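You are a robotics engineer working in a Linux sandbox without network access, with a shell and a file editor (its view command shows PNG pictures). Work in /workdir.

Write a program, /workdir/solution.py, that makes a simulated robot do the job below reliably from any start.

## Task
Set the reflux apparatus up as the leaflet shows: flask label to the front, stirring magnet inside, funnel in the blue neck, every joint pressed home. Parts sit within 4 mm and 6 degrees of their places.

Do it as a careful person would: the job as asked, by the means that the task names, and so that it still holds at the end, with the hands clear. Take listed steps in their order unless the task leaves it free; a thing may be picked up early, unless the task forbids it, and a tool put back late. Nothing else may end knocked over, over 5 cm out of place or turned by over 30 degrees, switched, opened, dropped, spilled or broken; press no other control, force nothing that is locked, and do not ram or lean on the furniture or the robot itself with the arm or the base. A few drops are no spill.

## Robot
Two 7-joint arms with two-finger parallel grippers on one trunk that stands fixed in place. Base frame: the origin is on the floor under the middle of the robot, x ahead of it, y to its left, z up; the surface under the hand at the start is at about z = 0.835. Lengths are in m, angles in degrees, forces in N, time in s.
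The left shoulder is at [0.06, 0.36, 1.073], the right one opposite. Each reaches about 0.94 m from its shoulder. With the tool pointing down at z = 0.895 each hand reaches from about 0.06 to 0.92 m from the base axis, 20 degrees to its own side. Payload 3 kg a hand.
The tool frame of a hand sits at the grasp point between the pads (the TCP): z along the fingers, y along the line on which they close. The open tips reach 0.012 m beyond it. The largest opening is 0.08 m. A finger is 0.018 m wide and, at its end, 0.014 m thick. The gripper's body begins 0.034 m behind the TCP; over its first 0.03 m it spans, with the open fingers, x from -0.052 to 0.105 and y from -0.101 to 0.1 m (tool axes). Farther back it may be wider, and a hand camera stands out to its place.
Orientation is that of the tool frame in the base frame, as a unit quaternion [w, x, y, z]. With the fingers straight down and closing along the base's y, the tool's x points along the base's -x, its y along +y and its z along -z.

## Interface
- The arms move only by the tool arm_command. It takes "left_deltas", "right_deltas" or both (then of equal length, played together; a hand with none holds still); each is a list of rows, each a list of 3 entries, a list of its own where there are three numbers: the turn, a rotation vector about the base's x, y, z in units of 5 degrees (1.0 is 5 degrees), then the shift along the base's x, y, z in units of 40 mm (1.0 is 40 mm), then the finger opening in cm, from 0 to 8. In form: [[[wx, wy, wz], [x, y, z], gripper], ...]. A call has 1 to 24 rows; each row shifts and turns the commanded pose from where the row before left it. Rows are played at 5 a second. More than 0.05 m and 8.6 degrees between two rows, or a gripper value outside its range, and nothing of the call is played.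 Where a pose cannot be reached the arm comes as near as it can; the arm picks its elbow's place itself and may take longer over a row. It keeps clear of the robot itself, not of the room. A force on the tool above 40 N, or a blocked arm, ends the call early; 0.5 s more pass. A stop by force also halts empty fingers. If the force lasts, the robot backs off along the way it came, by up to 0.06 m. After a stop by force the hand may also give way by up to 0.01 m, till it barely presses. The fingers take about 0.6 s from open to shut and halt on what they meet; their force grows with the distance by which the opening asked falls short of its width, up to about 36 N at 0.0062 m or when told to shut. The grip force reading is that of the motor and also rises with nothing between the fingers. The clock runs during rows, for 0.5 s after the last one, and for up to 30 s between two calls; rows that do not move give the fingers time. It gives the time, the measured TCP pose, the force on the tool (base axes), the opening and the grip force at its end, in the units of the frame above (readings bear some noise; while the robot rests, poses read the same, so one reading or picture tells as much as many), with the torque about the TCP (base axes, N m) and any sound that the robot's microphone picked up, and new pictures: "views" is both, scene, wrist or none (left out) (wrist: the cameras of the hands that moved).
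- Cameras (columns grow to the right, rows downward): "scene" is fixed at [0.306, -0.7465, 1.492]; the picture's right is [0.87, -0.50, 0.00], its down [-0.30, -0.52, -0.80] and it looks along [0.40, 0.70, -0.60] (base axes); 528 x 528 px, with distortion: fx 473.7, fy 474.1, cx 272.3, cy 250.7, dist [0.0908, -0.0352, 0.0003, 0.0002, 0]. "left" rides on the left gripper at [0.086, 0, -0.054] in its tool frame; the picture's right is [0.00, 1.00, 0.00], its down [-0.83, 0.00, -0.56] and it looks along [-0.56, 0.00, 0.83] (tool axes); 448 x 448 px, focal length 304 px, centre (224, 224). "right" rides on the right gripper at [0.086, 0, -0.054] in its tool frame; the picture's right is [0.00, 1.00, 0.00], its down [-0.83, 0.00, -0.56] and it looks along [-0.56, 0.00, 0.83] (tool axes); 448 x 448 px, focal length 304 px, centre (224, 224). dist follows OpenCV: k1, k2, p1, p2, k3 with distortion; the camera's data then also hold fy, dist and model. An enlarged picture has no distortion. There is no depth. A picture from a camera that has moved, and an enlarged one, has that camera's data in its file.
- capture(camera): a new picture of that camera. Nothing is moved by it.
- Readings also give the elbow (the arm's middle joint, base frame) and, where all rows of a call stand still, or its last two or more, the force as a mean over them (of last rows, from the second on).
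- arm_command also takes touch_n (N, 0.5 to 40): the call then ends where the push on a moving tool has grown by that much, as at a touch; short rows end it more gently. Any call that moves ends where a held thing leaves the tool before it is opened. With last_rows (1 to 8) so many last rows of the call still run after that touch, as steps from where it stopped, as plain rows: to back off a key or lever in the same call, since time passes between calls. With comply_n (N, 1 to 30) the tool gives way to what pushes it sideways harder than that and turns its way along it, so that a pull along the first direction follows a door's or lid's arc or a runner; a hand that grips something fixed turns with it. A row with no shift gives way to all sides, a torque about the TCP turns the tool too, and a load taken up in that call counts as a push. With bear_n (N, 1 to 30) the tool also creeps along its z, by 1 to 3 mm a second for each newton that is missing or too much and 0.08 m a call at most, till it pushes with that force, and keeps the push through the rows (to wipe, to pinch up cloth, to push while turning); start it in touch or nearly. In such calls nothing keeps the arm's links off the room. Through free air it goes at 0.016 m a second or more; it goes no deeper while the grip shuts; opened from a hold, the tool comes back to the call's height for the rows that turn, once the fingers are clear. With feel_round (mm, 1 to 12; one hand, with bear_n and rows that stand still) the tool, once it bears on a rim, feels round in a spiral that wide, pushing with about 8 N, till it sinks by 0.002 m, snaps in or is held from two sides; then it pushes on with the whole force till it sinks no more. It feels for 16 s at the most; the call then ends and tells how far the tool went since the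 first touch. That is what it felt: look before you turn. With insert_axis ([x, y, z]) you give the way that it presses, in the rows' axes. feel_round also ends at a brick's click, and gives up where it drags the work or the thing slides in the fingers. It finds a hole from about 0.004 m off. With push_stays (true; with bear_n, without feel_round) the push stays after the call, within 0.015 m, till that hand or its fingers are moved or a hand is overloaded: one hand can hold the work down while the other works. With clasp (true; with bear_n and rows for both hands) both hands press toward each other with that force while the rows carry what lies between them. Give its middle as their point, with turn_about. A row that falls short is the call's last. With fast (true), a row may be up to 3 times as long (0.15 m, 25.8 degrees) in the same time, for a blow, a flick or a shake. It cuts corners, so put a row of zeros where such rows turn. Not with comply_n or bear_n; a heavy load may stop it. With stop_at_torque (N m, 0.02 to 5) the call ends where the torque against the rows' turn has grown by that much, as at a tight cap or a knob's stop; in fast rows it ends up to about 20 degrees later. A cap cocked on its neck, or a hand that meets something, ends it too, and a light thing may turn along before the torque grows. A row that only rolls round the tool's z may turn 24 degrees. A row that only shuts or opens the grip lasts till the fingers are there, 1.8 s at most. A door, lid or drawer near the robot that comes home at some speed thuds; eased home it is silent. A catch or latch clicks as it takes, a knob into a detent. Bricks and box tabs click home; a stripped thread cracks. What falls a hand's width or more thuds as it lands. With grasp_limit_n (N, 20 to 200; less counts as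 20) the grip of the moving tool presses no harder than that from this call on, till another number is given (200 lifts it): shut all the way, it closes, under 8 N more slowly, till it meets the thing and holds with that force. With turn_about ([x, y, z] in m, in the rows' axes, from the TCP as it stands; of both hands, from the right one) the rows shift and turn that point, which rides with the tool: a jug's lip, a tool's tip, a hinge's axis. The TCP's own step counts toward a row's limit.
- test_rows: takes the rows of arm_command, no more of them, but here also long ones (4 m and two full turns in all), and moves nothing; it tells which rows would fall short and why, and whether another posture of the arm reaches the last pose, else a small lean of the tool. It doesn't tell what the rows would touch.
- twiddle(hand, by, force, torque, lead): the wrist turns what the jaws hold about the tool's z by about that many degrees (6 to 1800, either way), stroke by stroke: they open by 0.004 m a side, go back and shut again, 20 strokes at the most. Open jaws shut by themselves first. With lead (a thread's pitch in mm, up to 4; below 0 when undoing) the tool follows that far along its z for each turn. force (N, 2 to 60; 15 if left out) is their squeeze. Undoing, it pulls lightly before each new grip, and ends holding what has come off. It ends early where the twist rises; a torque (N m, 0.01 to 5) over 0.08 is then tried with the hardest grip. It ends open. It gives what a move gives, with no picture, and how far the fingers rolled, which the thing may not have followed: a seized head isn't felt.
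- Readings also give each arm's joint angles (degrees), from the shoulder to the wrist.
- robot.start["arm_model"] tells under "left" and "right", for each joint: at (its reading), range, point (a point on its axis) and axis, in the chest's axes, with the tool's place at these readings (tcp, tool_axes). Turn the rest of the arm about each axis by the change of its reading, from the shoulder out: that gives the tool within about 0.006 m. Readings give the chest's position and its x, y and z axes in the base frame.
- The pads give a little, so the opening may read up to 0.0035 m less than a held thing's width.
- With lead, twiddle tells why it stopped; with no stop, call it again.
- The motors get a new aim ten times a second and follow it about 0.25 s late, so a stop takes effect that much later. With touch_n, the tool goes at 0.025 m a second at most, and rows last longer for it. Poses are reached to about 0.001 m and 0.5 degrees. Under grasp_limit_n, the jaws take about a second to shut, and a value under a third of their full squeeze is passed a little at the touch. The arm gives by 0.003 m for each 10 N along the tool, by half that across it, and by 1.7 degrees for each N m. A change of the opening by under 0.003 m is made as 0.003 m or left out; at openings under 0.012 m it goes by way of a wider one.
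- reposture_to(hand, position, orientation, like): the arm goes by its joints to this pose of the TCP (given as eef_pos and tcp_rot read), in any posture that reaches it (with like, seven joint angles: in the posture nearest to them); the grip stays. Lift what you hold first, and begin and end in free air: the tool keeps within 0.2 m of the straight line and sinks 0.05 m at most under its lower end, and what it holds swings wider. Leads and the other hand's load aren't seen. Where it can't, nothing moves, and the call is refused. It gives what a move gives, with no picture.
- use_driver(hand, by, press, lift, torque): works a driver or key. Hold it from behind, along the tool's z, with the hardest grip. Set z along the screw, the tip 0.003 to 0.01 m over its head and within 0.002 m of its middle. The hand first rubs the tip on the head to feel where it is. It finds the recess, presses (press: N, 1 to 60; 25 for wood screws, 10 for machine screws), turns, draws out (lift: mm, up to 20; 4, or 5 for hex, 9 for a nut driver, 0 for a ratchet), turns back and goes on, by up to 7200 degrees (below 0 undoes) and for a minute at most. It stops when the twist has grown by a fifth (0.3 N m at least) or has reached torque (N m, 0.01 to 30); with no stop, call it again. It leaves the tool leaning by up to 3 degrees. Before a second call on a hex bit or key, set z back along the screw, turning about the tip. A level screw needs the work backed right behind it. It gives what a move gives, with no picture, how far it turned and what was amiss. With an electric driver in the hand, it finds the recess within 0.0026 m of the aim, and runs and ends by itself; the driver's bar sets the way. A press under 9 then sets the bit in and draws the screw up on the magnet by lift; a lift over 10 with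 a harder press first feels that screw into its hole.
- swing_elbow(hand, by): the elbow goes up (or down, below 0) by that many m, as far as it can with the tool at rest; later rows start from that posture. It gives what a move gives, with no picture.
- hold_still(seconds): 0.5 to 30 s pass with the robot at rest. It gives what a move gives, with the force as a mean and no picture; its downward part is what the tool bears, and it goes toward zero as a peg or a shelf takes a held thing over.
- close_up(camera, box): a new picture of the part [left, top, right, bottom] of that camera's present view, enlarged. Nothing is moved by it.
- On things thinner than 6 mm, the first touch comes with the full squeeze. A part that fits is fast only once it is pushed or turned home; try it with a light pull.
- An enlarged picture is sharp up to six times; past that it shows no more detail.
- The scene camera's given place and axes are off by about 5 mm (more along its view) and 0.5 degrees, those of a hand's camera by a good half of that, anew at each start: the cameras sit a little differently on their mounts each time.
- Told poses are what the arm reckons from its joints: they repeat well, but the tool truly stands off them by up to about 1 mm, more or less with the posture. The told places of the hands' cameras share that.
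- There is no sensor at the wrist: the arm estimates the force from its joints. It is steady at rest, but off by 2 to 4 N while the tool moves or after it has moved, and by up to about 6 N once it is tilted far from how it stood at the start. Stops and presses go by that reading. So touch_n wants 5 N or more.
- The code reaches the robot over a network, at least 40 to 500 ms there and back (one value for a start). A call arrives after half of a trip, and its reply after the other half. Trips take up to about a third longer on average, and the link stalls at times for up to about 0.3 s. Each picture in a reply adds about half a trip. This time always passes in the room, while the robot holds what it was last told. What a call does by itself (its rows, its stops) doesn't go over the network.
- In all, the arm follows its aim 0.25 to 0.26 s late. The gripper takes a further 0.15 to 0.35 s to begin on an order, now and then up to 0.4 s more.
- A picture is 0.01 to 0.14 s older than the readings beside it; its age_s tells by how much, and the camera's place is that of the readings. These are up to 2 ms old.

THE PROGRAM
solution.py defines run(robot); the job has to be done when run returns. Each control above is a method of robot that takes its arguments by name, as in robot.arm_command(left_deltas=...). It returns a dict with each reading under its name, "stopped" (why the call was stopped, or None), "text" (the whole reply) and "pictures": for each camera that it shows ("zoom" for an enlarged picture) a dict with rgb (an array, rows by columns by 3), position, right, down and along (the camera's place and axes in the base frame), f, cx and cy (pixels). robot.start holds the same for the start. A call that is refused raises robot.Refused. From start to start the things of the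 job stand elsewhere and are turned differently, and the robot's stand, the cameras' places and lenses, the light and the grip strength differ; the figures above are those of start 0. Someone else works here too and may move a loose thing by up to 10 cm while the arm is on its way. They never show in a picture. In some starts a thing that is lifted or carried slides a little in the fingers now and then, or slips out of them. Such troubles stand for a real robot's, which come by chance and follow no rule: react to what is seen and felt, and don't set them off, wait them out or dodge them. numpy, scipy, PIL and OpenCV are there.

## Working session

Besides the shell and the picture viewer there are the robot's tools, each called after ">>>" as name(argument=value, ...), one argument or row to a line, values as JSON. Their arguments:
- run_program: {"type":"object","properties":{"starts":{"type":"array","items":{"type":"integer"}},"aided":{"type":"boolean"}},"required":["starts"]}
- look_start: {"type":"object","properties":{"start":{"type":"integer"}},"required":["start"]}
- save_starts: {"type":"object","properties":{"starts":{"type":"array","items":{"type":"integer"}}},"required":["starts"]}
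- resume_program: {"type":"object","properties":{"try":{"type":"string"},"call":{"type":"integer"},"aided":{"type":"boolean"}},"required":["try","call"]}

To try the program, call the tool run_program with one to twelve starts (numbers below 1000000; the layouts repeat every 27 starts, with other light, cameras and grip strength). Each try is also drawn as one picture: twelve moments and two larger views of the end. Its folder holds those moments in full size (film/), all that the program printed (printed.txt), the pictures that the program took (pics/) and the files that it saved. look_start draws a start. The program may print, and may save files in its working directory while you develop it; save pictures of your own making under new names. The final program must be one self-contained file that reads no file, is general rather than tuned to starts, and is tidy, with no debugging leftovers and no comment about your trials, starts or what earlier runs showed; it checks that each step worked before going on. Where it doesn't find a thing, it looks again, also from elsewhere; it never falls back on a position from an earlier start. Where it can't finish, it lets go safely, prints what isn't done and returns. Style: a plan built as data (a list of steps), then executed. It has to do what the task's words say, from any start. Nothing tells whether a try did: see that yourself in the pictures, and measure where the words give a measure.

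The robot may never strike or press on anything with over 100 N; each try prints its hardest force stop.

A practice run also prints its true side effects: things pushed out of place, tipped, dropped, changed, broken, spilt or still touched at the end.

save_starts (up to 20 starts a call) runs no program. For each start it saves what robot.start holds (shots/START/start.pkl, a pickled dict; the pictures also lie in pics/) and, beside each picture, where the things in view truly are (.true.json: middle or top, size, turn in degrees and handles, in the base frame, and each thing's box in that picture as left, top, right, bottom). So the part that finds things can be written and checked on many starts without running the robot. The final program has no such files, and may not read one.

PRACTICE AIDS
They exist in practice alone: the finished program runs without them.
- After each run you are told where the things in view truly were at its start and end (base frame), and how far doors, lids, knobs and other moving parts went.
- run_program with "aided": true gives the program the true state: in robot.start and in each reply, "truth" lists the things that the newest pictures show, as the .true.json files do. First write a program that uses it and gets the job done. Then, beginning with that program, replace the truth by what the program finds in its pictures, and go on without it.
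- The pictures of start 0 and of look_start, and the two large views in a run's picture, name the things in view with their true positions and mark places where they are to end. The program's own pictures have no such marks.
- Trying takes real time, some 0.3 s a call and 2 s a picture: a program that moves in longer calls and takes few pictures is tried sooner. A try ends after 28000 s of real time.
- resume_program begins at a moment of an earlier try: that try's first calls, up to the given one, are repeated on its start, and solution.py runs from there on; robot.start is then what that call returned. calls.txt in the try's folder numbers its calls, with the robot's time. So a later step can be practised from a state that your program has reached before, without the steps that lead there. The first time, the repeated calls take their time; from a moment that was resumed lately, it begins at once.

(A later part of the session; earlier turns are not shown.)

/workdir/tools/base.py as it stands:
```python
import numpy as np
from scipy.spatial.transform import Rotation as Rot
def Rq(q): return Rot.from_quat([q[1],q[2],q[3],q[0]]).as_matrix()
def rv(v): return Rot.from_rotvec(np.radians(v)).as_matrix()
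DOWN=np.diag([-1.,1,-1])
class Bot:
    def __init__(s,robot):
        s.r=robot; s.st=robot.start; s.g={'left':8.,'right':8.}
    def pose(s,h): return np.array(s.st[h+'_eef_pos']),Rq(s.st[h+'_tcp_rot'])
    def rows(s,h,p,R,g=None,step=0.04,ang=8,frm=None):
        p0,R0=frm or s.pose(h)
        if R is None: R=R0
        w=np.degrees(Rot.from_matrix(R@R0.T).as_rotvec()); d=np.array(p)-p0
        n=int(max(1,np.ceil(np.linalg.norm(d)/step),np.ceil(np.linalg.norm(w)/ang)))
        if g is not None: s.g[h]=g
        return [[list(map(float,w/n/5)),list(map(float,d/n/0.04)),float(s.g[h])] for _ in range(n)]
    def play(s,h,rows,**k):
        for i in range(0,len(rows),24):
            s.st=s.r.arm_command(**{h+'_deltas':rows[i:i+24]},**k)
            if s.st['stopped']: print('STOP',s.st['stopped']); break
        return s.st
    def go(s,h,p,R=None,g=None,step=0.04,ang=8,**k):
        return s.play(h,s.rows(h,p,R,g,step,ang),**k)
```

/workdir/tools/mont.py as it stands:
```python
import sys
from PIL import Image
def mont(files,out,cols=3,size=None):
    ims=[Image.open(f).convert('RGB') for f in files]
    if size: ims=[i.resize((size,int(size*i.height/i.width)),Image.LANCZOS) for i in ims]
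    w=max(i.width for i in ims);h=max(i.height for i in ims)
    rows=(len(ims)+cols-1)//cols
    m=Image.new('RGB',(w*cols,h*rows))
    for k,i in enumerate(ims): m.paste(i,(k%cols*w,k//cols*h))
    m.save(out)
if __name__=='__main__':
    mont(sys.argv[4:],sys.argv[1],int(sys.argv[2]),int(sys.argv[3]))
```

View /tmp/m.png

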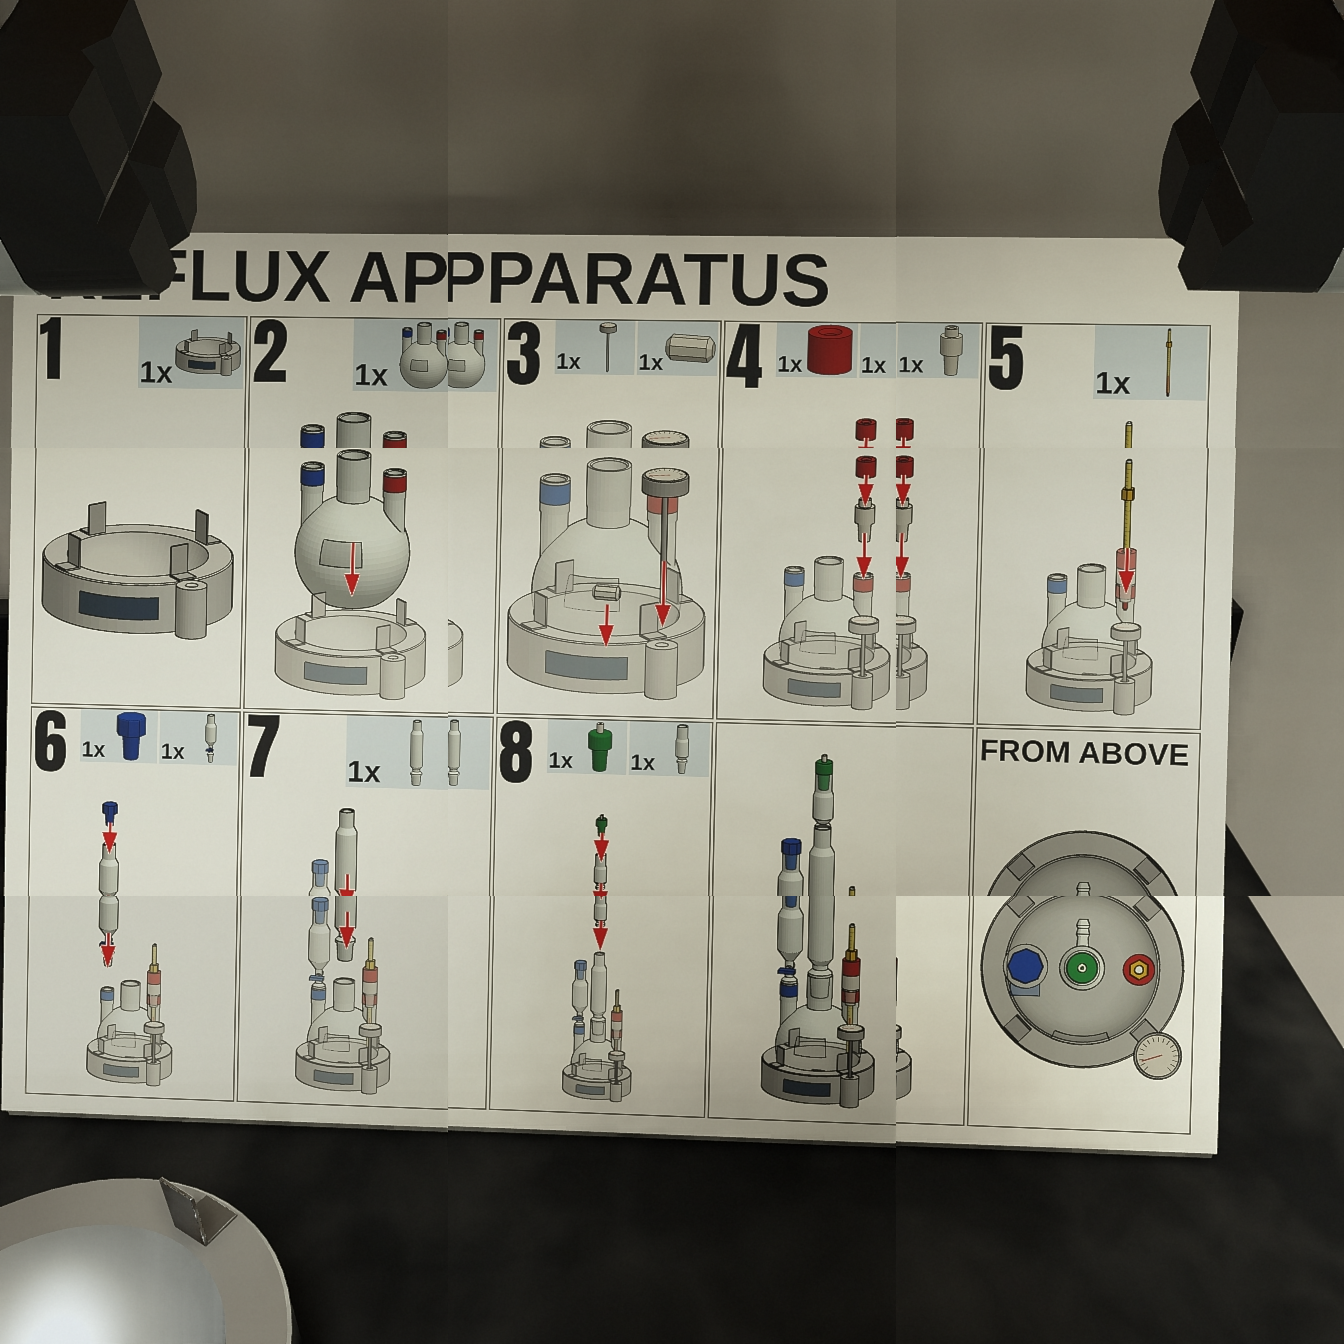

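View /workdir/runs/003_start0/film.png

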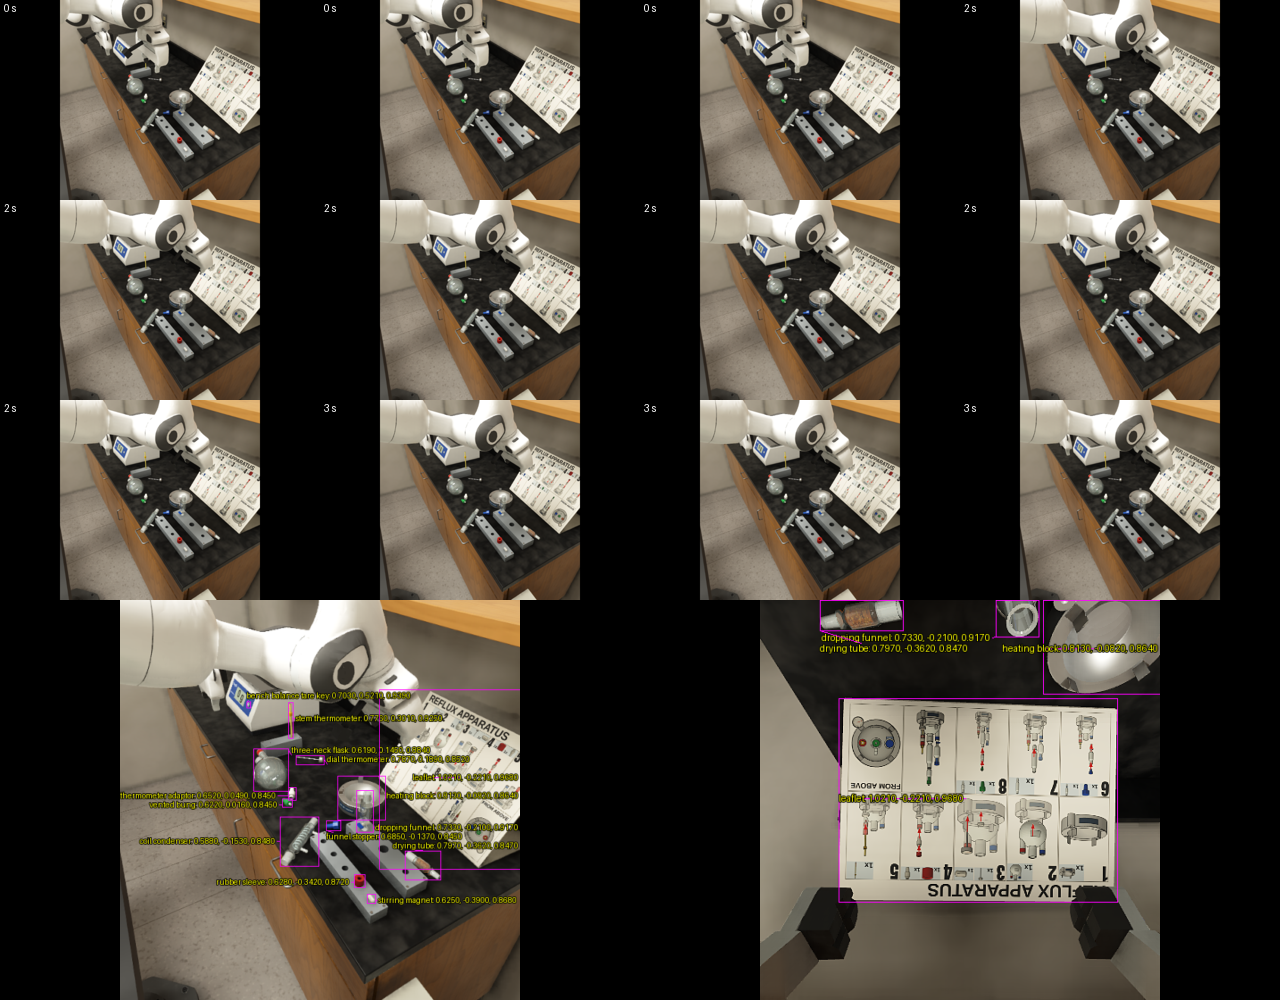

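```bash
cd /workdir; cat >> tools/base.py <<'E'
CAMP=np.array([0.086,0,-0.054]); 
def proj(pic,P):
    d=np.asarray(P,float)-pic['position']; z=d@pic['along']
    return np.stack([pic['cx']+pic['f']*(d@pic['right'])/z,pic['cy']+pic['f']*(d@pic['down'])/z],-1)
def viewpose(target,dist,az,el):
    # camera looks at target heading az, el below horizontal
    R=rv([0,0,az])@rv([0,el-56,0])@DOWN
    al=R@np.array([-0.5626,0,0.8267])
    c=np.array(target)-dist*al
    return c-R@CAMP,R
def zoom(b,cam,P,size):
    pic=b.pic[cam]
    u=proj(pic,P); d=(np.array(P)-pic['position'])@pic['along']; s=max(37,size/2*pic['f']/d)
    n=pic['rgb'].shape[0]
    u=np.clip(u,s,n-s)
    return b.r.close_up(camera=cam,box=[int(u[0]-s),int(u[1]-s),int(u[0]+s),int(u[1]+s)])
E
cat > /tmp/p.py <<'E'
import time
def run(robot):
    b=Bot(robot); b.pic={}
    T={t['name']:np.array(t['centre']) for t in robot.start['truth']}
    def see(h,name,dist,az,el,size):
        p,R=viewpose(T[name],dist,az,el)
        r=b.go(h,p,R)
        r=robot.capture(camera=h); b.pic[h]=r['pictures'][h]
        zoom(b,h,T[name],size)
        print(name,np.round(p,3),b.pose(h)[0])
    see('right','coil condenser',0.33,-55,85,0.19)
    see('right','drying tube',0.3,0,85,0.11)
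    see('right','funnel stopper',0.3,0,85,0.06)
    see('right','heating block',0.33,0,80,0.17)
    see('right','dropping funnel',0.33,0,25,0.16)
    see('right','rubber sleeve',0.25,0,50,0.05)
    see('right','stirring magnet',0.25,0,60,0.04)
    b.go('right',[0.4,-0.4,1.2],DOWN)
    see('left','vented bung',0.3,0,85,0.06)
    see('left','thermometer adaptor',0.3,0,85,0.06)
    see('left','three-neck flask',0.33,0,85,0.16)
    see('left','dial thermometer',0.33,20,80,0.11)
    see('left','stem thermometer',0.33,0,25,0.2)
E
cat tools/base.py /tmp/p.py > solution.py
```

```text
(no output)
```

>>> run_program(
  starts=[0],
  aided=true,
)

```text
start 0: the program ran to its end; ended at 24 s after 37 calls; force stops 0; side effects: none; picture: runs/004_start0/film.png
truly, at the start (base frame, m): heating block middle [0.813, -0.082, 0.864], turned -76.0 degrees; stirring magnet middle [0.625, -0.39, 0.868], turned -90.0 degrees; dial thermometer middle [0.787, 0.189, 0.852], turned 51.0 degrees; three-neck flask middle [0.619, 0.145, 0.884], turned 91.0 degrees; thermometer adaptor middle [0.652, 0.049, 0.845], turned 61.0 degrees; rubber sleeve middle [0.628, -0.342, 0.872], turned -89.0 degrees; stem thermometer middle [0.776, 0.301, 0.925], turned -90.0 degrees; dropping funnel middle [0.733, -0.21, 0.917], turned -90.0 degrees; funnel stopper middle [0.685, -0.137, 0.845], turned 171.0 degrees; coil condenser middle [0.588, -0.153, 0.848], turned -55.0 degrees; drying tube middle [0.797, -0.362, 0.847], turned -81.0 degrees; vented bung middle [0.622, 0.016, 0.845], turned 96.0 degrees
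truly, at the end (base frame, m): heating block middle [0.813, -0.082, 0.864], turned -76.0 degrees; stirring magnet middle [0.625, -0.39, 0.868], turned -90.0 degrees; dial thermometer middle [0.787, 0.189, 0.852], turned 51.0 degrees; three-neck flask middle [0.619, 0.145, 0.884], turned 91.0 degrees; rubber sleeve middle [0.628, -0.342, 0.872], turned -89.0 degrees; stem thermometer middle [0.776, 0.301, 0.925], turned -90.0 degrees; dropping funnel middle [0.733, -0.21, 0.917], turned -90.0 degrees; funnel stopper middle [0.685, -0.137, 0.845], turned 171.0 degrees; coil condenser middle [0.588, -0.153, 0.848], turned -55.0 degrees; drying tube middle [0.797, -0.362, 0.847], turned -81.0 degrees; bench balance middle [0.83, 0.605, 0.918], turned -90.0 degrees
truly, parts that move: spares drawer slides from 0 (shut) to 350 (open) mm: 0 at the start, 0 to 0 on the way, 0 at the end
coil condenser [ 0.599 -0.168  1.088] [ 0.5991 -0.1689  1.0874]
drying tube [ 0.819 -0.362  1.057] [ 0.7316 -0.2868  1.0691]
funnel stopper [ 0.707 -0.137  1.055] [ 0.7156 -0.2023  1.0592]
heating block [ 0.811 -0.082  1.104] [ 0.7152 -0.2018  1.0599]
dropping funnel [ 0.535 -0.21   1.053] [ 0.535  -0.2102  1.0532]
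rubber sleeve [ 0.558 -0.342  1.018] [ 0.5578 -0.3422  1.0187]
stirring magnet [ 0.581 -0.39   1.024] [ 0.581  -0.389   1.0245]
vented bung [0.644 0.016 1.055] [0.6435 0.0162 1.0547]
thermometer adaptor [0.674 0.049 1.055] [0.6573 0.0331 1.0544]
three-neck flask [0.638 0.145 1.124] [0.6383 0.1446 1.1239]
dial thermometer [0.785 0.188 1.092] [0.6946 0.1621 1.1111]
stem thermometer [0.578 0.301 1.061] [0.5779 0.3015 1.061 ]
```

```bash
cd /workdir; python3 tools/mont.py /tmp/m.png 4 0 $(ls -d runs/*|tail -1)/pics/*zoom.png
```

```text
(no output)
```

View /tmp/m.png

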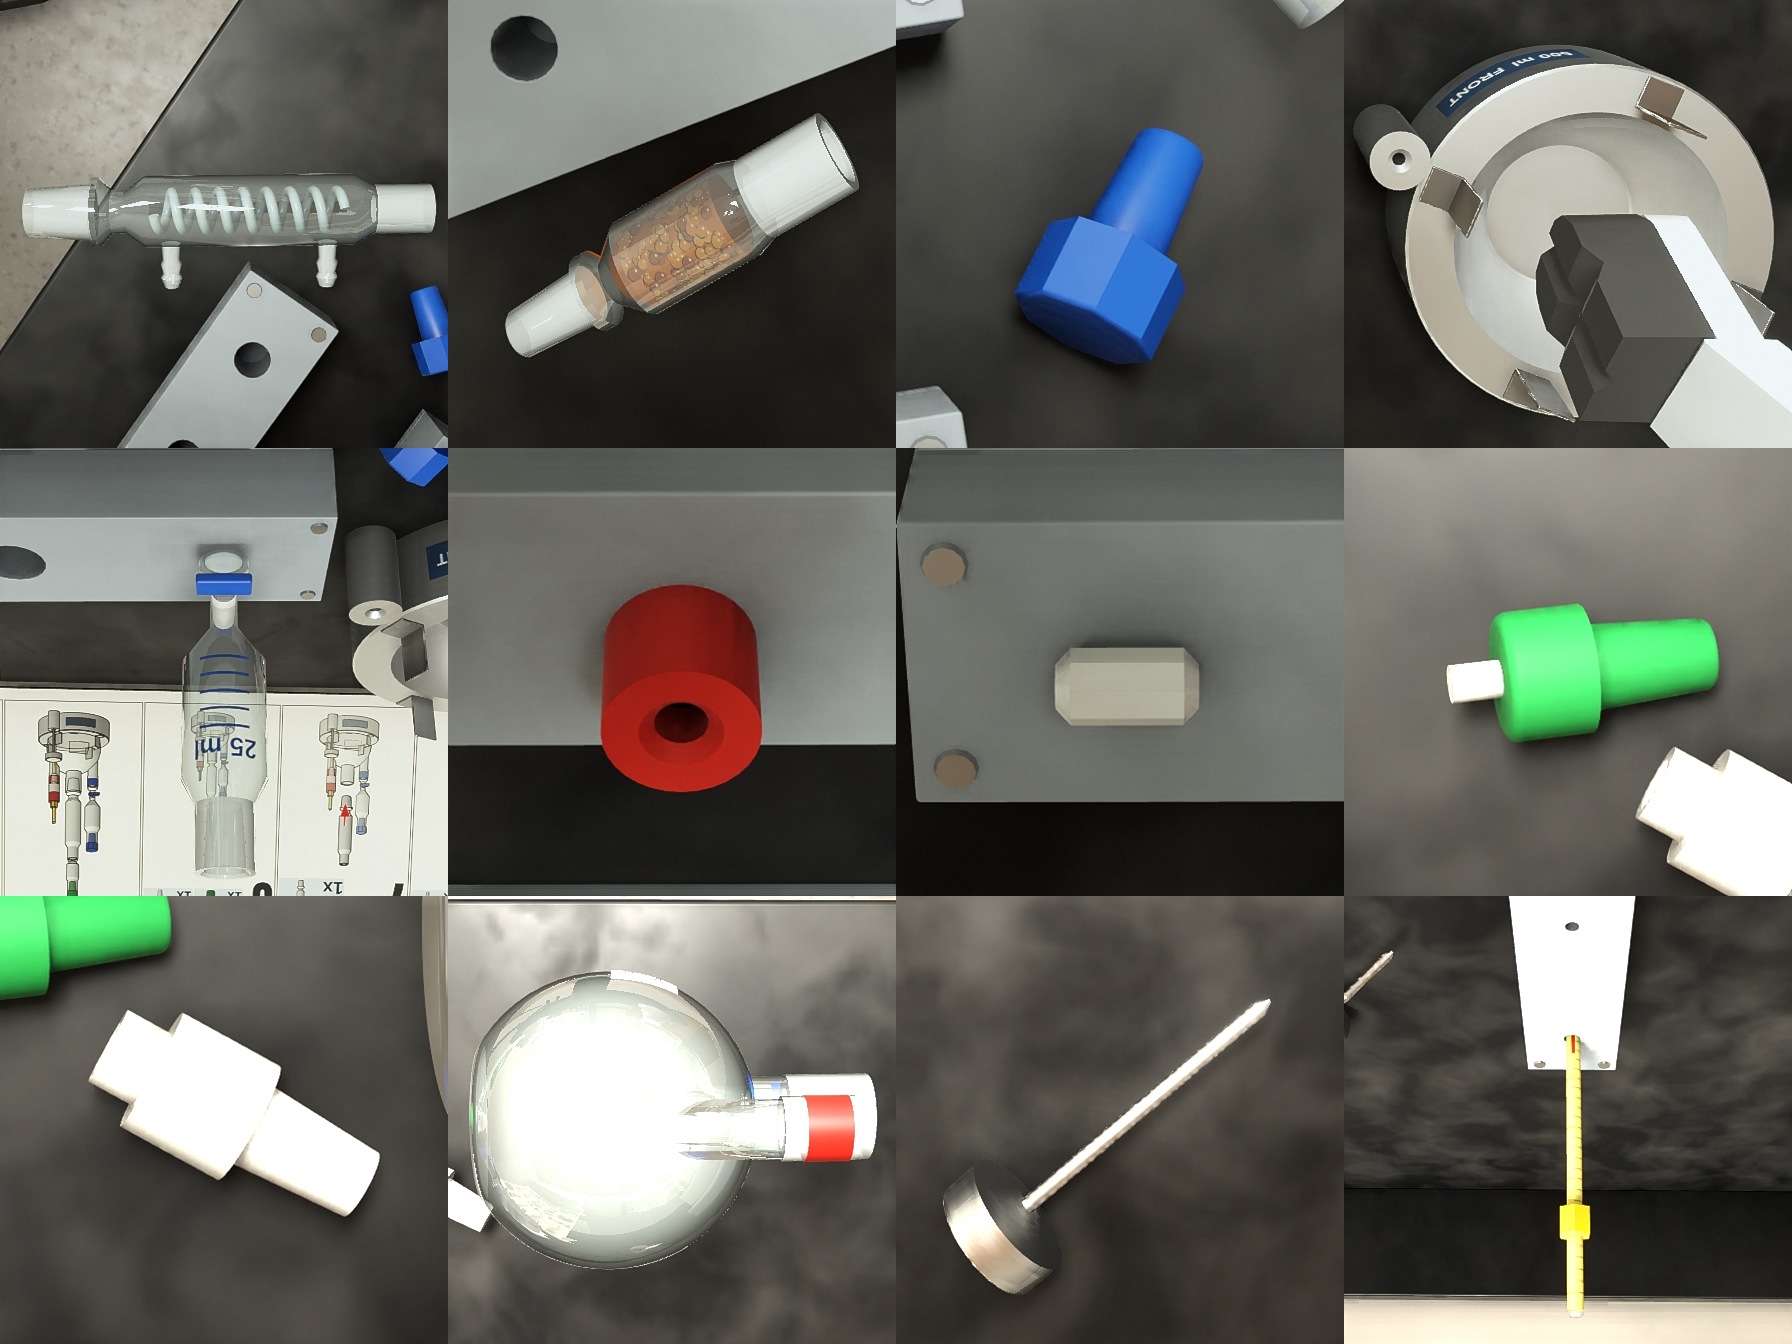

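```bash
cd /workdir; python3 tools/mont.py /tmp/m.png 4 400 runs/004_start0/pics/0{01,05,07,15,19,21}_{right,left}.png shots/{1,2,3,4,5,6}/pics/000_right.png 2>/dev/null || python3 tools/mont.py /tmp/m.png 4 400 $(ls runs/004_start0/pics/0{01,05,07,15,19,21}_*.png) shots/{1,2,3,4,5,6}/pics/000_right.png; python3 - <<'E'
import pickle,numpy as np,sys
sys.path.insert(0,'tools')
from base import *
np.set_printoptions(precision=4,suppress=True,linewidth=200)
for s in range(20):
    d=pickle.load(open(f'shots/{s}/start.pkl','rb'))
    o=[]
    for h in('left','right'):
        p=np.array(d[h+'_eef_pos']);R=Rq(d[h+'_tcp_rot']);c=d['pictures'][h]
        o+=[p,R.T@(c['position']-p),c['f'],c['cx'],c.get('dist')]
    print(s,*o,d['pictures']['scene']['position'])
E
```

```text
0 [0.5093 0.24   1.0991] [ 0.086   0.0007 -0.0538] 304.4 224.0 None [ 0.5883 -0.1671  1.1721] [ 0.0852 -0.0016 -0.0542] 304.4 224.0 None [ 0.306  -0.7465  1.492 ]
1 [0.5387 0.2518 1.1166] [ 0.0862  0.0006 -0.0537] 304.4 224.0 None [ 0.5296 -0.2382  1.173 ] [ 0.0855 -0.001  -0.0541] 304.4 224.0 None [ 0.4997 -0.8229  1.5195]
2 [0.5954 0.2065 1.1888] [ 0.0865  0.     -0.0541] 304.4 224.0 None [ 0.5514 -0.3318  1.123 ] [ 0.0858  0.0012 -0.0538] 304.4 224.0 None [ 0.2616 -0.9215  1.9491]
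3 [0.5198 0.255  1.112 ] [ 0.0861 -0.0004 -0.054 ] 304.4 224.0 None [ 0.6348 -0.2288  1.1748] [ 0.0869  0.0012 -0.0539] 304.4 224.0 None [ 0.6325 -0.7293  1.6186]
4 [0.4844 0.2338 1.1709] [ 0.0866  0.0005 -0.0539] 304.4 224.0 None [ 0.6244 -0.187   1.1974] [ 0.0849 -0.0005 -0.0537] 304.4 224.0 None [ 0.5189 -0.8292  1.5016]
5 [0.5931 0.2483 1.2003] [ 0.0864  0.0006 -0.0538] 304.4 224.0 None [ 0.5979 -0.2463  1.1132] [ 0.0848 -0.001  -0.0544] 304.4 224.0 None [0.2728 0.7272 1.2856]
6 [0.5894 0.1535 1.1436] [ 0.0857 -0.0006 -0.0538] 304.4 224.0 None [ 0.5524 -0.2988  1.1266] [ 0.0883  0.0004 -0.0539] 304.4 224.0 None [ 0.2665 -0.1756  2.2162]
7 [0.5049 0.2916 1.1304] [ 0.0866 -0.0002 -0.0536] 304.4 224.0 None [ 0.5219 -0.1742  1.1354] [ 0.0858  0.0019 -0.0539] 304.4 224.0 None [ 0.4291 -0.7685  1.4861]
8 [0.4851 0.2545 1.1823] [ 0.0863  0.0006 -0.0539] 304.4 224.0 None [ 0.5941 -0.1955  1.205 ] [ 0.0857 -0.0012 -0.0539] 304.4 224.0 None [0.5777 0.637  1.5672]
9 [0.5657 0.2294 1.1234] [ 0.0868 -0.0003 -0.0539] 304.4 224.0 None [ 0.532  -0.2957  1.1705] [ 0.0862  0.002  -0.0541] 304.4 224.0 None [ 0.4627 -0.7384  1.641 ]
10 [0.596  0.2116 1.154 ] [ 0.0865 -0.0004 -0.0541] 304.4 224.0 None [ 0.5145 -0.2233  1.1878] [ 0.0864  0.0023 -0.054 ] 304.4 224.0 None [ 0.3893 -0.5924  1.685 ]
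11 [0.5653 0.3187 1.1036] [ 0.0865 -0.0006 -0.0539] 304.4 224.0 None [ 0.5478 -0.1425  1.1576] [ 0.0866  0.0018 -0.054 ] 304.4 224.0 None [ 0.4991 -0.7123  1.601 ]
12 [0.5139 0.0885 1.1627] [ 0.086  -0.0006 -0.0539] 304.4 224.0 None [ 0.4657 -0.318   1.1831] [ 0.0876  0.001  -0.0544] 304.4 224.0 None [ 0.44   -0.8029  1.6668]
13 [0.5644 0.2948 1.1942] [ 0.0863  0.0005 -0.0538] 304.4 224.0 None [ 0.5194 -0.0863  1.1551] [ 0.0859 -0.0014 -0.0532] 304.4 224.0 None [ 0.5206 -0.7451  1.6153]
14 [0.5792 0.301  1.1612] [ 0.0855  0.0003 -0.054 ] 304.4 224.0 None [ 0.6182 -0.2754  1.1914] [ 0.0867 -0.0017 -0.0541] 304.4 224.0 None [0.4114 0.0941 1.9415]
15 [0.5739 0.1433 1.194 ] [ 0.0859  0.0003 -0.0538] 304.4 224.0 None [ 0.6114 -0.338   1.1409] [ 0.086  -0.0016 -0.054 ] 304.4 224.0 None [ 0.1882 -0.7968  1.514 ]
16 [0.5587 0.276  1.1202] [ 0.0859  0.0001 -0.0541] 304.4 224.0 None [ 0.6329 -0.2223  1.1803] [ 0.0879 -0.0008 -0.0541] 304.4 224.0 None [ 0.1258 -0.6256  1.4935]
17 [0.5337 0.2021 1.1877] [ 0.086   0.0002 -0.0536] 304.4 224.0 None [ 0.528  -0.2034  1.1954] [ 0.0876 -0.0015 -0.0542] 304.4 224.0 None [ 0.2742 -0.8956  1.8562]
18 [0.5658 0.1563 1.1373] [ 0.0867  0.     -0.0541] 304.4 224.0 None [ 0.5274 -0.3746  1.1606] [ 0.0842  0.0013 -0.0531] 304.4 224.0 None [ 0.1519 -0.8519  1.5872]
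19 [0.545  0.212  1.1829] [ 0.0859 -0.0005 -0.0538] 304.4 224.0 None [ 0.6227 -0.1644  1.1229] [ 0.0878  0.0015 -0.054 ] 304.4 224.0 None [ 0.144  -0.6128  1.5683]ls: cannot access 'runs/004_start0/pics/001_*.png': No such file or directory
ls: cannot access 'runs/004_start0/pics/007_*.png': No such file or directory
ls: cannot access 'runs/004_start0/pics/021_*.png': No such file or directory
```

View /tmp/m.png

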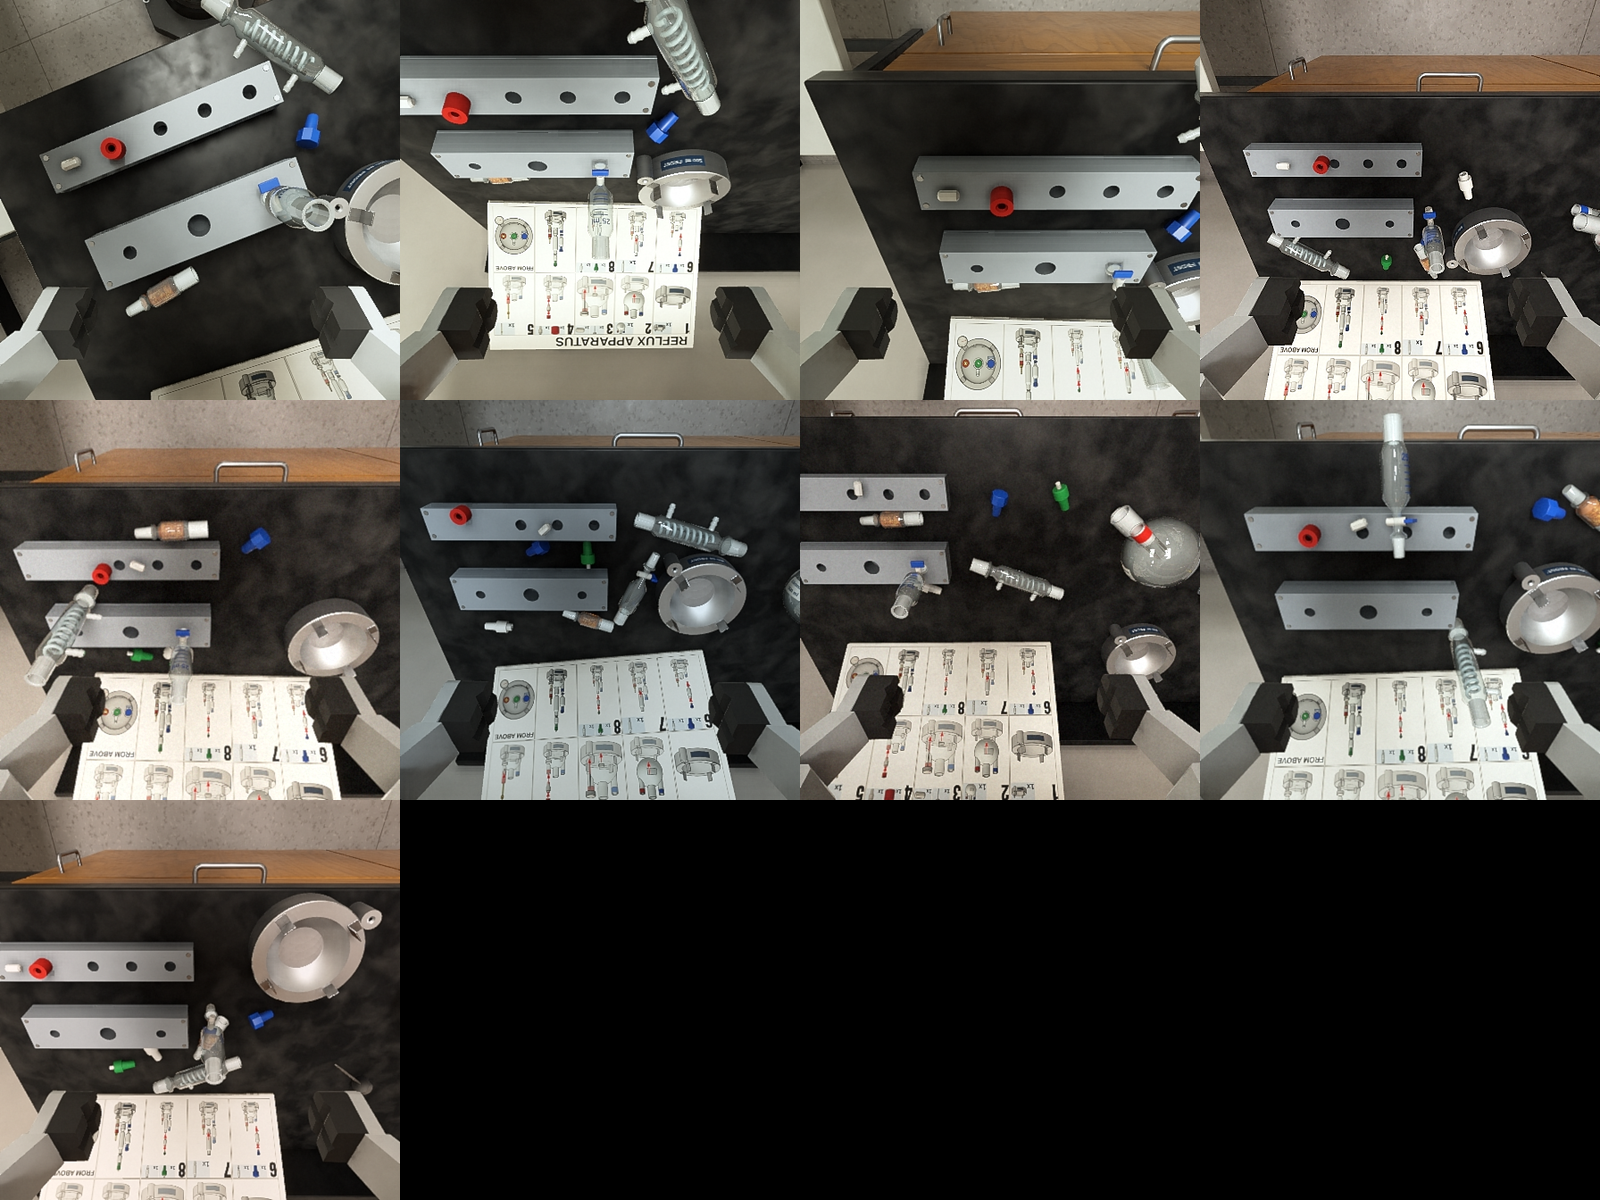

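```bash
cd /workdir; cat > /tmp/p.py <<'E'
import pickle
def run(robot):
    b=Bot(robot); b.pic={}; D=[]
    def keep(r,h,tag):
        pic=r['pictures'].get('zoom') or r['pictures'][h]
        D.append(dict(pic,tag=tag,cam=h,pose=b.pose(h) if h!='scene' else None,q=b.st.get(h+'_joint angles'),w=b.st.get(h+'_grip_width'),truth=r.get('truth')))
    keep(robot.start,'scene','start')
    for h,sg in(('right',-1),('left',1)):
        o='left' if h=='right' else 'right'
        b.go(o,[0.40,-sg*0.42,1.2],DOWN)
        P={'right':[(0.56,-0.48,0),(0.56,-0.15,0),(0.74,-0.10,-80),(0.72,-0.30,-100),(0.76,-0.40,30),(0.74,-0.52,90),(0.70,-0.22,90)],
           'left':[(0.56,0.28,0),(0.56,0.0,0),(0.70,0.05,80),(0.76,0.2,-20),(0.74,0.34,-90),(0.70,0.10,-90)]}[h]
        for x,y,az in P:
            r=b.go(h,[x,y,1.14],rv([0,0,az])@DOWN)
            r=robot.arm_command(**{h+'_deltas':[[[0,0,0],[0,0,0],8]]},views='wrist'); b.st=r
            print(h,x,y,az,np.round(b.pose(h)[0],4),r[h+'_joint angles'])
            keep(r,h,'survey')
        for box in([10,280,170,440],[280,280,440,440]):
            keep(robot.close_up(camera=h,box=box),h,'finger')
    b.go('left',[0.4,0.42,1.2],DOWN)
    keep(robot.capture(camera='scene'),'scene','clear')
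    pickle.dump(D,open('survey.pkl','wb'))
E
cat tools/base.py /tmp/p.py > solution.py
```

```text
(no output)
```

>>> run_program(
  starts=[0,8,16],
  aided=true,
)

```text
start 0: the program ran to its end; ended at 50 s after 34 calls; force stops 0; side effects: none; picture: runs/005_start0/film.png
truly, at the start (base frame, m): heating block middle [0.813, -0.082, 0.864], turned -76.0 degrees; stirring magnet middle [0.625, -0.39, 0.868], turned -90.0 degrees; dial thermometer middle [0.787, 0.189, 0.852], turned 51.0 degrees; three-neck flask middle [0.619, 0.145, 0.884], turned 91.0 degrees; thermometer adaptor middle [0.652, 0.049, 0.845], turned 61.0 degrees; rubber sleeve middle [0.628, -0.342, 0.872], turned -89.0 degrees; stem thermometer middle [0.776, 0.301, 0.925], turned -90.0 degrees; dropping funnel middle [0.733, -0.21, 0.917], turned -90.0 degrees; funnel stopper middle [0.685, -0.137, 0.845], turned 171.0 degrees; coil condenser middle [0.588, -0.153, 0.848], turned -55.0 degrees; drying tube middle [0.797, -0.362, 0.847], turned -81.0 degrees; vented bung middle [0.622, 0.016, 0.845], turned 96.0 degrees
truly, at the end (base frame, m): heating block middle [0.813, -0.082, 0.864], turned -76.0 degrees; stirring magnet middle [0.625, -0.39, 0.868], turned -90.0 degrees; dial thermometer middle [0.787, 0.189, 0.852], turned 51.0 degrees; three-neck flask middle [0.619, 0.145, 0.884], turned 91.0 degrees; thermometer adaptor middle [0.652, 0.049, 0.845], turned 61.0 degrees; rubber sleeve middle [0.628, -0.342, 0.872], turned -89.0 degrees; stem thermometer middle [0.776, 0.301, 0.925], turned -90.0 degrees; dropping funnel middle [0.733, -0.21, 0.917], turned -90.0 degrees; funnel stopper middle [0.685, -0.137, 0.845], turned 171.0 degrees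; coil condenser middle [0.588, -0.153, 0.848], turned -55.0 degrees; drying tube middle [0.797, -0.362, 0.847], turned -81.0 degrees; vented bung middle [0.622, 0.016, 0.845], turned 96.0 degrees
truly, parts that move: bench balance tare key slides from 0 (shut) to 2 (open) mm: -0 at the start, -0 to -0 on the way, -0 at the end
right 0.56 -0.48 0 [ 0.5598 -0.4796  1.1399] [0.2, -8.5, -12.9, 117.8, -2.0, 70.5, -11.9]
right 0.56 -0.15 0 [ 0.5598 -0.1505  1.1403] [14.7, -3.4, 7.8, 112.2, 0.5, 71.1, 22.4]
right 0.74 -0.1 -80 [ 0.7403 -0.1001  1.1401] [20.0, 36.4, 1.5, 55.7, -0.6, 88.0, 101.0]
right 0.72 -0.3 -100 [ 0.7196 -0.2996  1.1406] [10.1, 19.1, -5.9, 82.8, 1.8, 78.0, 104.2]
right 0.76 -0.4 30 [ 0.7607 -0.4001  1.1397] [-8.0, 28.1, 6.7, 69.3, -3.2, 82.5, -31.7]
right 0.74 -0.52 90 [ 0.7393 -0.5197  1.1399] [-21.5, 27.6, 11.7, 70.4, -5.7, 82.4, -100.3]
right 0.7 -0.22 90 [ 0.6999 -0.2197  1.14  ] [-4.0, 18.7, 19.8, 84.4, -6.4, 78.3, -74.1]
left 0.56 0.28 0 [0.5602 0.2799 1.1396] [5.0, -9.6, 3.8, 119.2, 0.7, 70.3, 8.6]
left 0.56 0.0 0 [5.5970e-01 1.0000e-04 1.1404e+00] [18.9, 10.4, 18.5, 95.5, -3.4, 74.7, 38.0]
left 0.7 0.05 80 [0.7003 0.0498 1.1405] [22.1, 31.2, 5.7, 64.2, -3.2, 84.9, 107.2]
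left 0.76 0.2 -20 [0.7603 0.2011 1.1404] [3.1, 34.1, 15.5, 60.3, -8.5, 86.9, -3.4]
left 0.74 0.34 -90 [0.7397 0.3391 1.1405] [-15.4, 24.5, 22.4, 76.5, -9.0, 80.9, -83.4]
left 0.7 0.1 -90 [0.6997 0.1002 1.1396] [2.6, 27.7, 26.9, 73.0, -12.2, 82.1, -61.4]

start 8: the program ran to its end; ended at 53 s after 34 calls; force stops 0; side effects: none; picture: runs/005_start8/film.png
truly, at the start (base frame, m): heating block middle [0.683, -0.011, 0.864], turned -152.0 degrees; stirring magnet middle [0.675, -0.39, 0.868], turned -90.0 degrees; dial thermometer middle [0.655, 0.252, 0.852], turned -23.0 degrees; three-neck flask middle [0.792, 0.178, 0.902], turned -118.0 degrees; thermometer adaptor middle [0.835, -0.341, 0.845], turned 64.0 degrees; rubber sleeve middle [0.678, -0.302, 0.872], turned -106.0 degrees; stem thermometer middle [0.826, 0.301, 0.925], turned -90.0 degrees; dropping funnel middle [0.789, -0.137, 0.849], turned -61.0 degrees; funnel stopper middle [0.856, -0.061, 0.845], turned 79.0 degrees; coil condenser middle [0.613, -0.326, 0.848], turned -176.0 degrees; drying tube middle [0.72, -0.14, 0.847], turned -18.0 degrees; vented bung middle [0.683, -0.137, 0.845], turned -78.0 degrees; bench balance tare key middle [0.753, 0.521, 0.939], slid to -0.0 (shut 0.0, open 0.002)
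truly, at the end (base frame, m): heating block middle [0.683, -0.011, 0.864], turned -152.0 degrees; stirring magnet middle [0.675, -0.39, 0.868], turned -90.0 degrees; dial thermometer middle [0.655, 0.252, 0.852], turned -23.0 degrees; three-neck flask middle [0.792, 0.178, 0.902], turned -118.0 degrees; thermometer adaptor middle [0.835, -0.341, 0.845], turned 64.0 degrees; rubber sleeve middle [0.678, -0.302, 0.872], turned -106.0 degrees; stem thermometer middle [0.826, 0.301, 0.925], turned -90.0 degrees; dropping funnel middle [0.789, -0.137, 0.849], turned -61.0 degrees; funnel stopper middle [0.856, -0.061, 0.845], turned 79.0 degrees; coil condenser middle [0.613, -0.326, 0.848], turned -176.0 degrees; drying tube middle [0.72, -0.14, 0.847], turned -18.0 degrees; vented bung middle [0.683, -0.137, 0.845], turned -78.0 degrees
truly, parts that move: bench balance tare key slides from 0 (shut) to 2 (open) mm: -0 at the start, -0 to -0 on the way, -0 at the end
right 0.56 -0.48 0 [ 0.5596 -0.4792  1.1405] [-1.6, -8.4, -11.2, 117.7, -1.8, 70.5, -12.1]
right 0.56 -0.15 0 [ 0.5593 -0.1501  1.1391] [13.2, -3.4, 9.4, 112.3, 0.5, 71.0, 22.3]
right 0.74 -0.1 -80 [ 0.7396 -0.0992  1.1405] [19.3, 35.9, 2.8, 56.4, -1.7, 87.4, 102.0]
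right 0.72 -0.3 -100 [ 0.7199 -0.3002  1.1399] [8.8, 19.1, -4.4, 82.9, 1.5, 77.9, 103.8]
right 0.76 -0.4 30 [ 0.7609 -0.4012  1.1394] [-8.9, 28.4, 7.9, 69.0, -3.8, 82.7, -31.3]
right 0.74 -0.52 90 [ 0.7401 -0.5202  1.1409] [-22.6, 28.1, 13.1, 69.7, -6.1, 82.8, -100.2]
right 0.7 -0.22 90 [ 0.7002 -0.2201  1.1402] [-5.2, 18.6, 21.1, 84.8, -6.7, 77.7, -73.7]
left 0.56 0.28 0 [0.5603 0.2805 1.1395] [5.0, -9.6, 3.8, 119.2, 0.7, 70.3, 8.5]
left 0.56 0.0 0 [ 5.5960e-01 -4.0000e-04  1.1405e+00] [19.0, 10.4, 18.5, 95.4, -3.4, 74.6, 38.1]
left 0.7 0.05 80 [0.701  0.0498 1.1406] [22.1, 31.4, 5.7, 63.8, -3.0, 85.1, 107.2]
left 0.76 0.2 -20 [0.759  0.2008 1.141 ] [3.0, 33.4, 15.4, 61.5, -8.4, 86.1, -3.3]
left 0.74 0.34 -90 [0.7406 0.3404 1.1397] [-15.2, 24.8, 22.3, 76.2, -9.2, 81.0, -83.3]
left 0.7 0.1 -90 [0.6994 0.1003 1.1393] [2.5, 27.4, 26.9, 73.4, -12.2, 81.7, -61.5]

start 16: the program ran to its end; ended at 53 s after 34 calls; force stops 0; side effects: none; picture: runs/005_start16/film.png
truly, at the start (base frame, m): heating block middle [0.787, -0.068, 0.864], turned 167.0 degrees; stirring magnet middle [0.636, -0.458, 0.868], turned 127.0 degrees; dial thermometer middle [0.602, 0.23, 0.852], turned -129.0 degrees; three-neck flask middle [0.715, 0.149, 0.902], turned -95.0 degrees; thermometer adaptor middle [0.671, 0.015, 0.845], turned -94.0 degrees; rubber sleeve middle [0.614, -0.413, 0.872], turned -87.0 degrees; stem thermometer middle [0.776, 0.251, 0.925], turned -90.0 degrees; dropping funnel middle [0.738, -0.365, 0.903], turned 80.0 degrees; funnel stopper middle [0.66, -0.338, 0.845], turned -72.0 degrees; coil condenser middle [0.589, -0.13, 0.848], turned -161.0 degrees; drying tube middle [0.803, -0.188, 0.847], turned 1.0 degrees; vented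 bung middle [0.615, 0.021, 0.845], turned 9.0 degrees; bench balance tare key middle [0.703, 0.471, 0.939], slid to -0.0 (shut 0.0, open 0.002); bench balance middle [0.83, 0.555, 0.918], turned -90.0 degrees
truly, at the end (base frame, m): heating block middle [0.787, -0.068, 0.864], turned 167.0 degrees; stirring magnet middle [0.636, -0.458, 0.868], turned 127.0 degrees; dial thermometer middle [0.602, 0.23, 0.852], turned -129.0 degrees; three-neck flask middle [0.715, 0.149, 0.902], turned -95.0 degrees; thermometer adaptor middle [0.671, 0.015, 0.845], turned -94.0 degrees; rubber sleeve middle [0.614, -0.413, 0.872], turned -87.0 degrees; stem thermometer middle [0.776, 0.251, 0.925], turned -90.0 degrees; dropping funnel middle [0.738, -0.365, 0.903], turned 80.0 degrees; funnel stopper middle [0.66, -0.338, 0.845], turned -72.0 degrees; coil condenser middle [0.589, -0.13, 0.848], turned -161.0 degrees; drying tube middle [0.803, -0.188, 0.847], turned 1.0 degrees; vented bung middle [0.615, 0.021, 0.845], turned 9.0 degrees; bench balance tare key middle [0.703, 0.471, 0.939], slid to -0.0 (shut 0.0, open 0.002)
truly, parts that move: bench balance tare key slides from 0 (shut) to 2 (open) mm: -0 at the start, -0 to -0 on the way, -0 at the end
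right 0.56 -0.48 0 [ 0.5589 -0.4799  1.1405] [-4.4, -8.5, -8.6, 117.9, -1.4, 70.5, -12.5]
right 0.56 -0.15 0 [ 0.56   -0.1495  1.1396] [10.7, -3.4, 11.9, 112.2, 0.7, 71.0, 22.2]
right 0.74 -0.1 -80 [ 0.7405 -0.1     1.1396] [17.9, 36.4, 5.1, 55.9, -2.7, 87.8, 101.8]
right 0.72 -0.3 -100 [ 0.7199 -0.3     1.1401] [7.2, 19.4, -2.4, 82.3, 0.6, 78.6, 105.0]
right 0.76 -0.4 30 [ 0.7612 -0.4002  1.1402] [-10.2, 28.8, 9.9, 68.4, -4.8, 83.2, -30.8]
right 0.74 -0.52 90 [ 0.7402 -0.5201  1.1399] [-23.7, 28.7, 15.0, 69.0, -7.4, 83.6, -99.6]
right 0.7 -0.22 90 [ 0.7002 -0.22    1.14  ] [-6.7, 18.9, 22.9, 84.7, -7.1, 77.8, -73.4]
left 0.56 0.28 0 [0.5605 0.2795 1.1402] [5.1, -9.4, 3.8, 119.0, 0.6, 70.4, 8.7]
left 0.56 0.0 0 [5.5990e-01 4.0000e-04 1.1401e+00] [19.0, 10.5, 18.4, 95.4, -3.4, 74.8, 38.0]
left 0.7 0.05 80 [0.6999 0.0503 1.1398] [22.2, 30.9, 5.6, 64.8, -3.3, 84.3, 107.2]
left 0.76 0.2 -20 [0.7591 0.2003 1.1405] [3.2, 33.8, 15.3, 60.9, -8.5, 86.6, -3.3]
left 0.74 0.34 -90 [0.7404 0.3396 1.1391] [-15.3, 24.5, 22.3, 76.8, -9.1, 80.4, -83.5]
left 0.7 0.1 -90 [0.6997 0.1005 1.1398] [2.5, 27.5, 26.9, 73.1, -12.2, 82.0, -61.7]
```

```bash
cd /workdir; ls runs runs/005*; python3 tools/mont.py /tmp/m.png 5 360 $(ls runs/005*/pics/*.png | tail -18)
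```

```text
runs:
002_start0
003_start0
004_start0
005_start0
005_start16
005_start8

runs/005_start0:
calls.txt
film
film.png
pics
printed.txt
solution.py
survey.pkl

runs/005_start16:
calls.txt
film
film.png
pics
printed.txt
solution.py
survey.pkl

runs/005_start8:
calls.txt
film
film.png
pics
printed.txt
solution.py
survey.pkl
```

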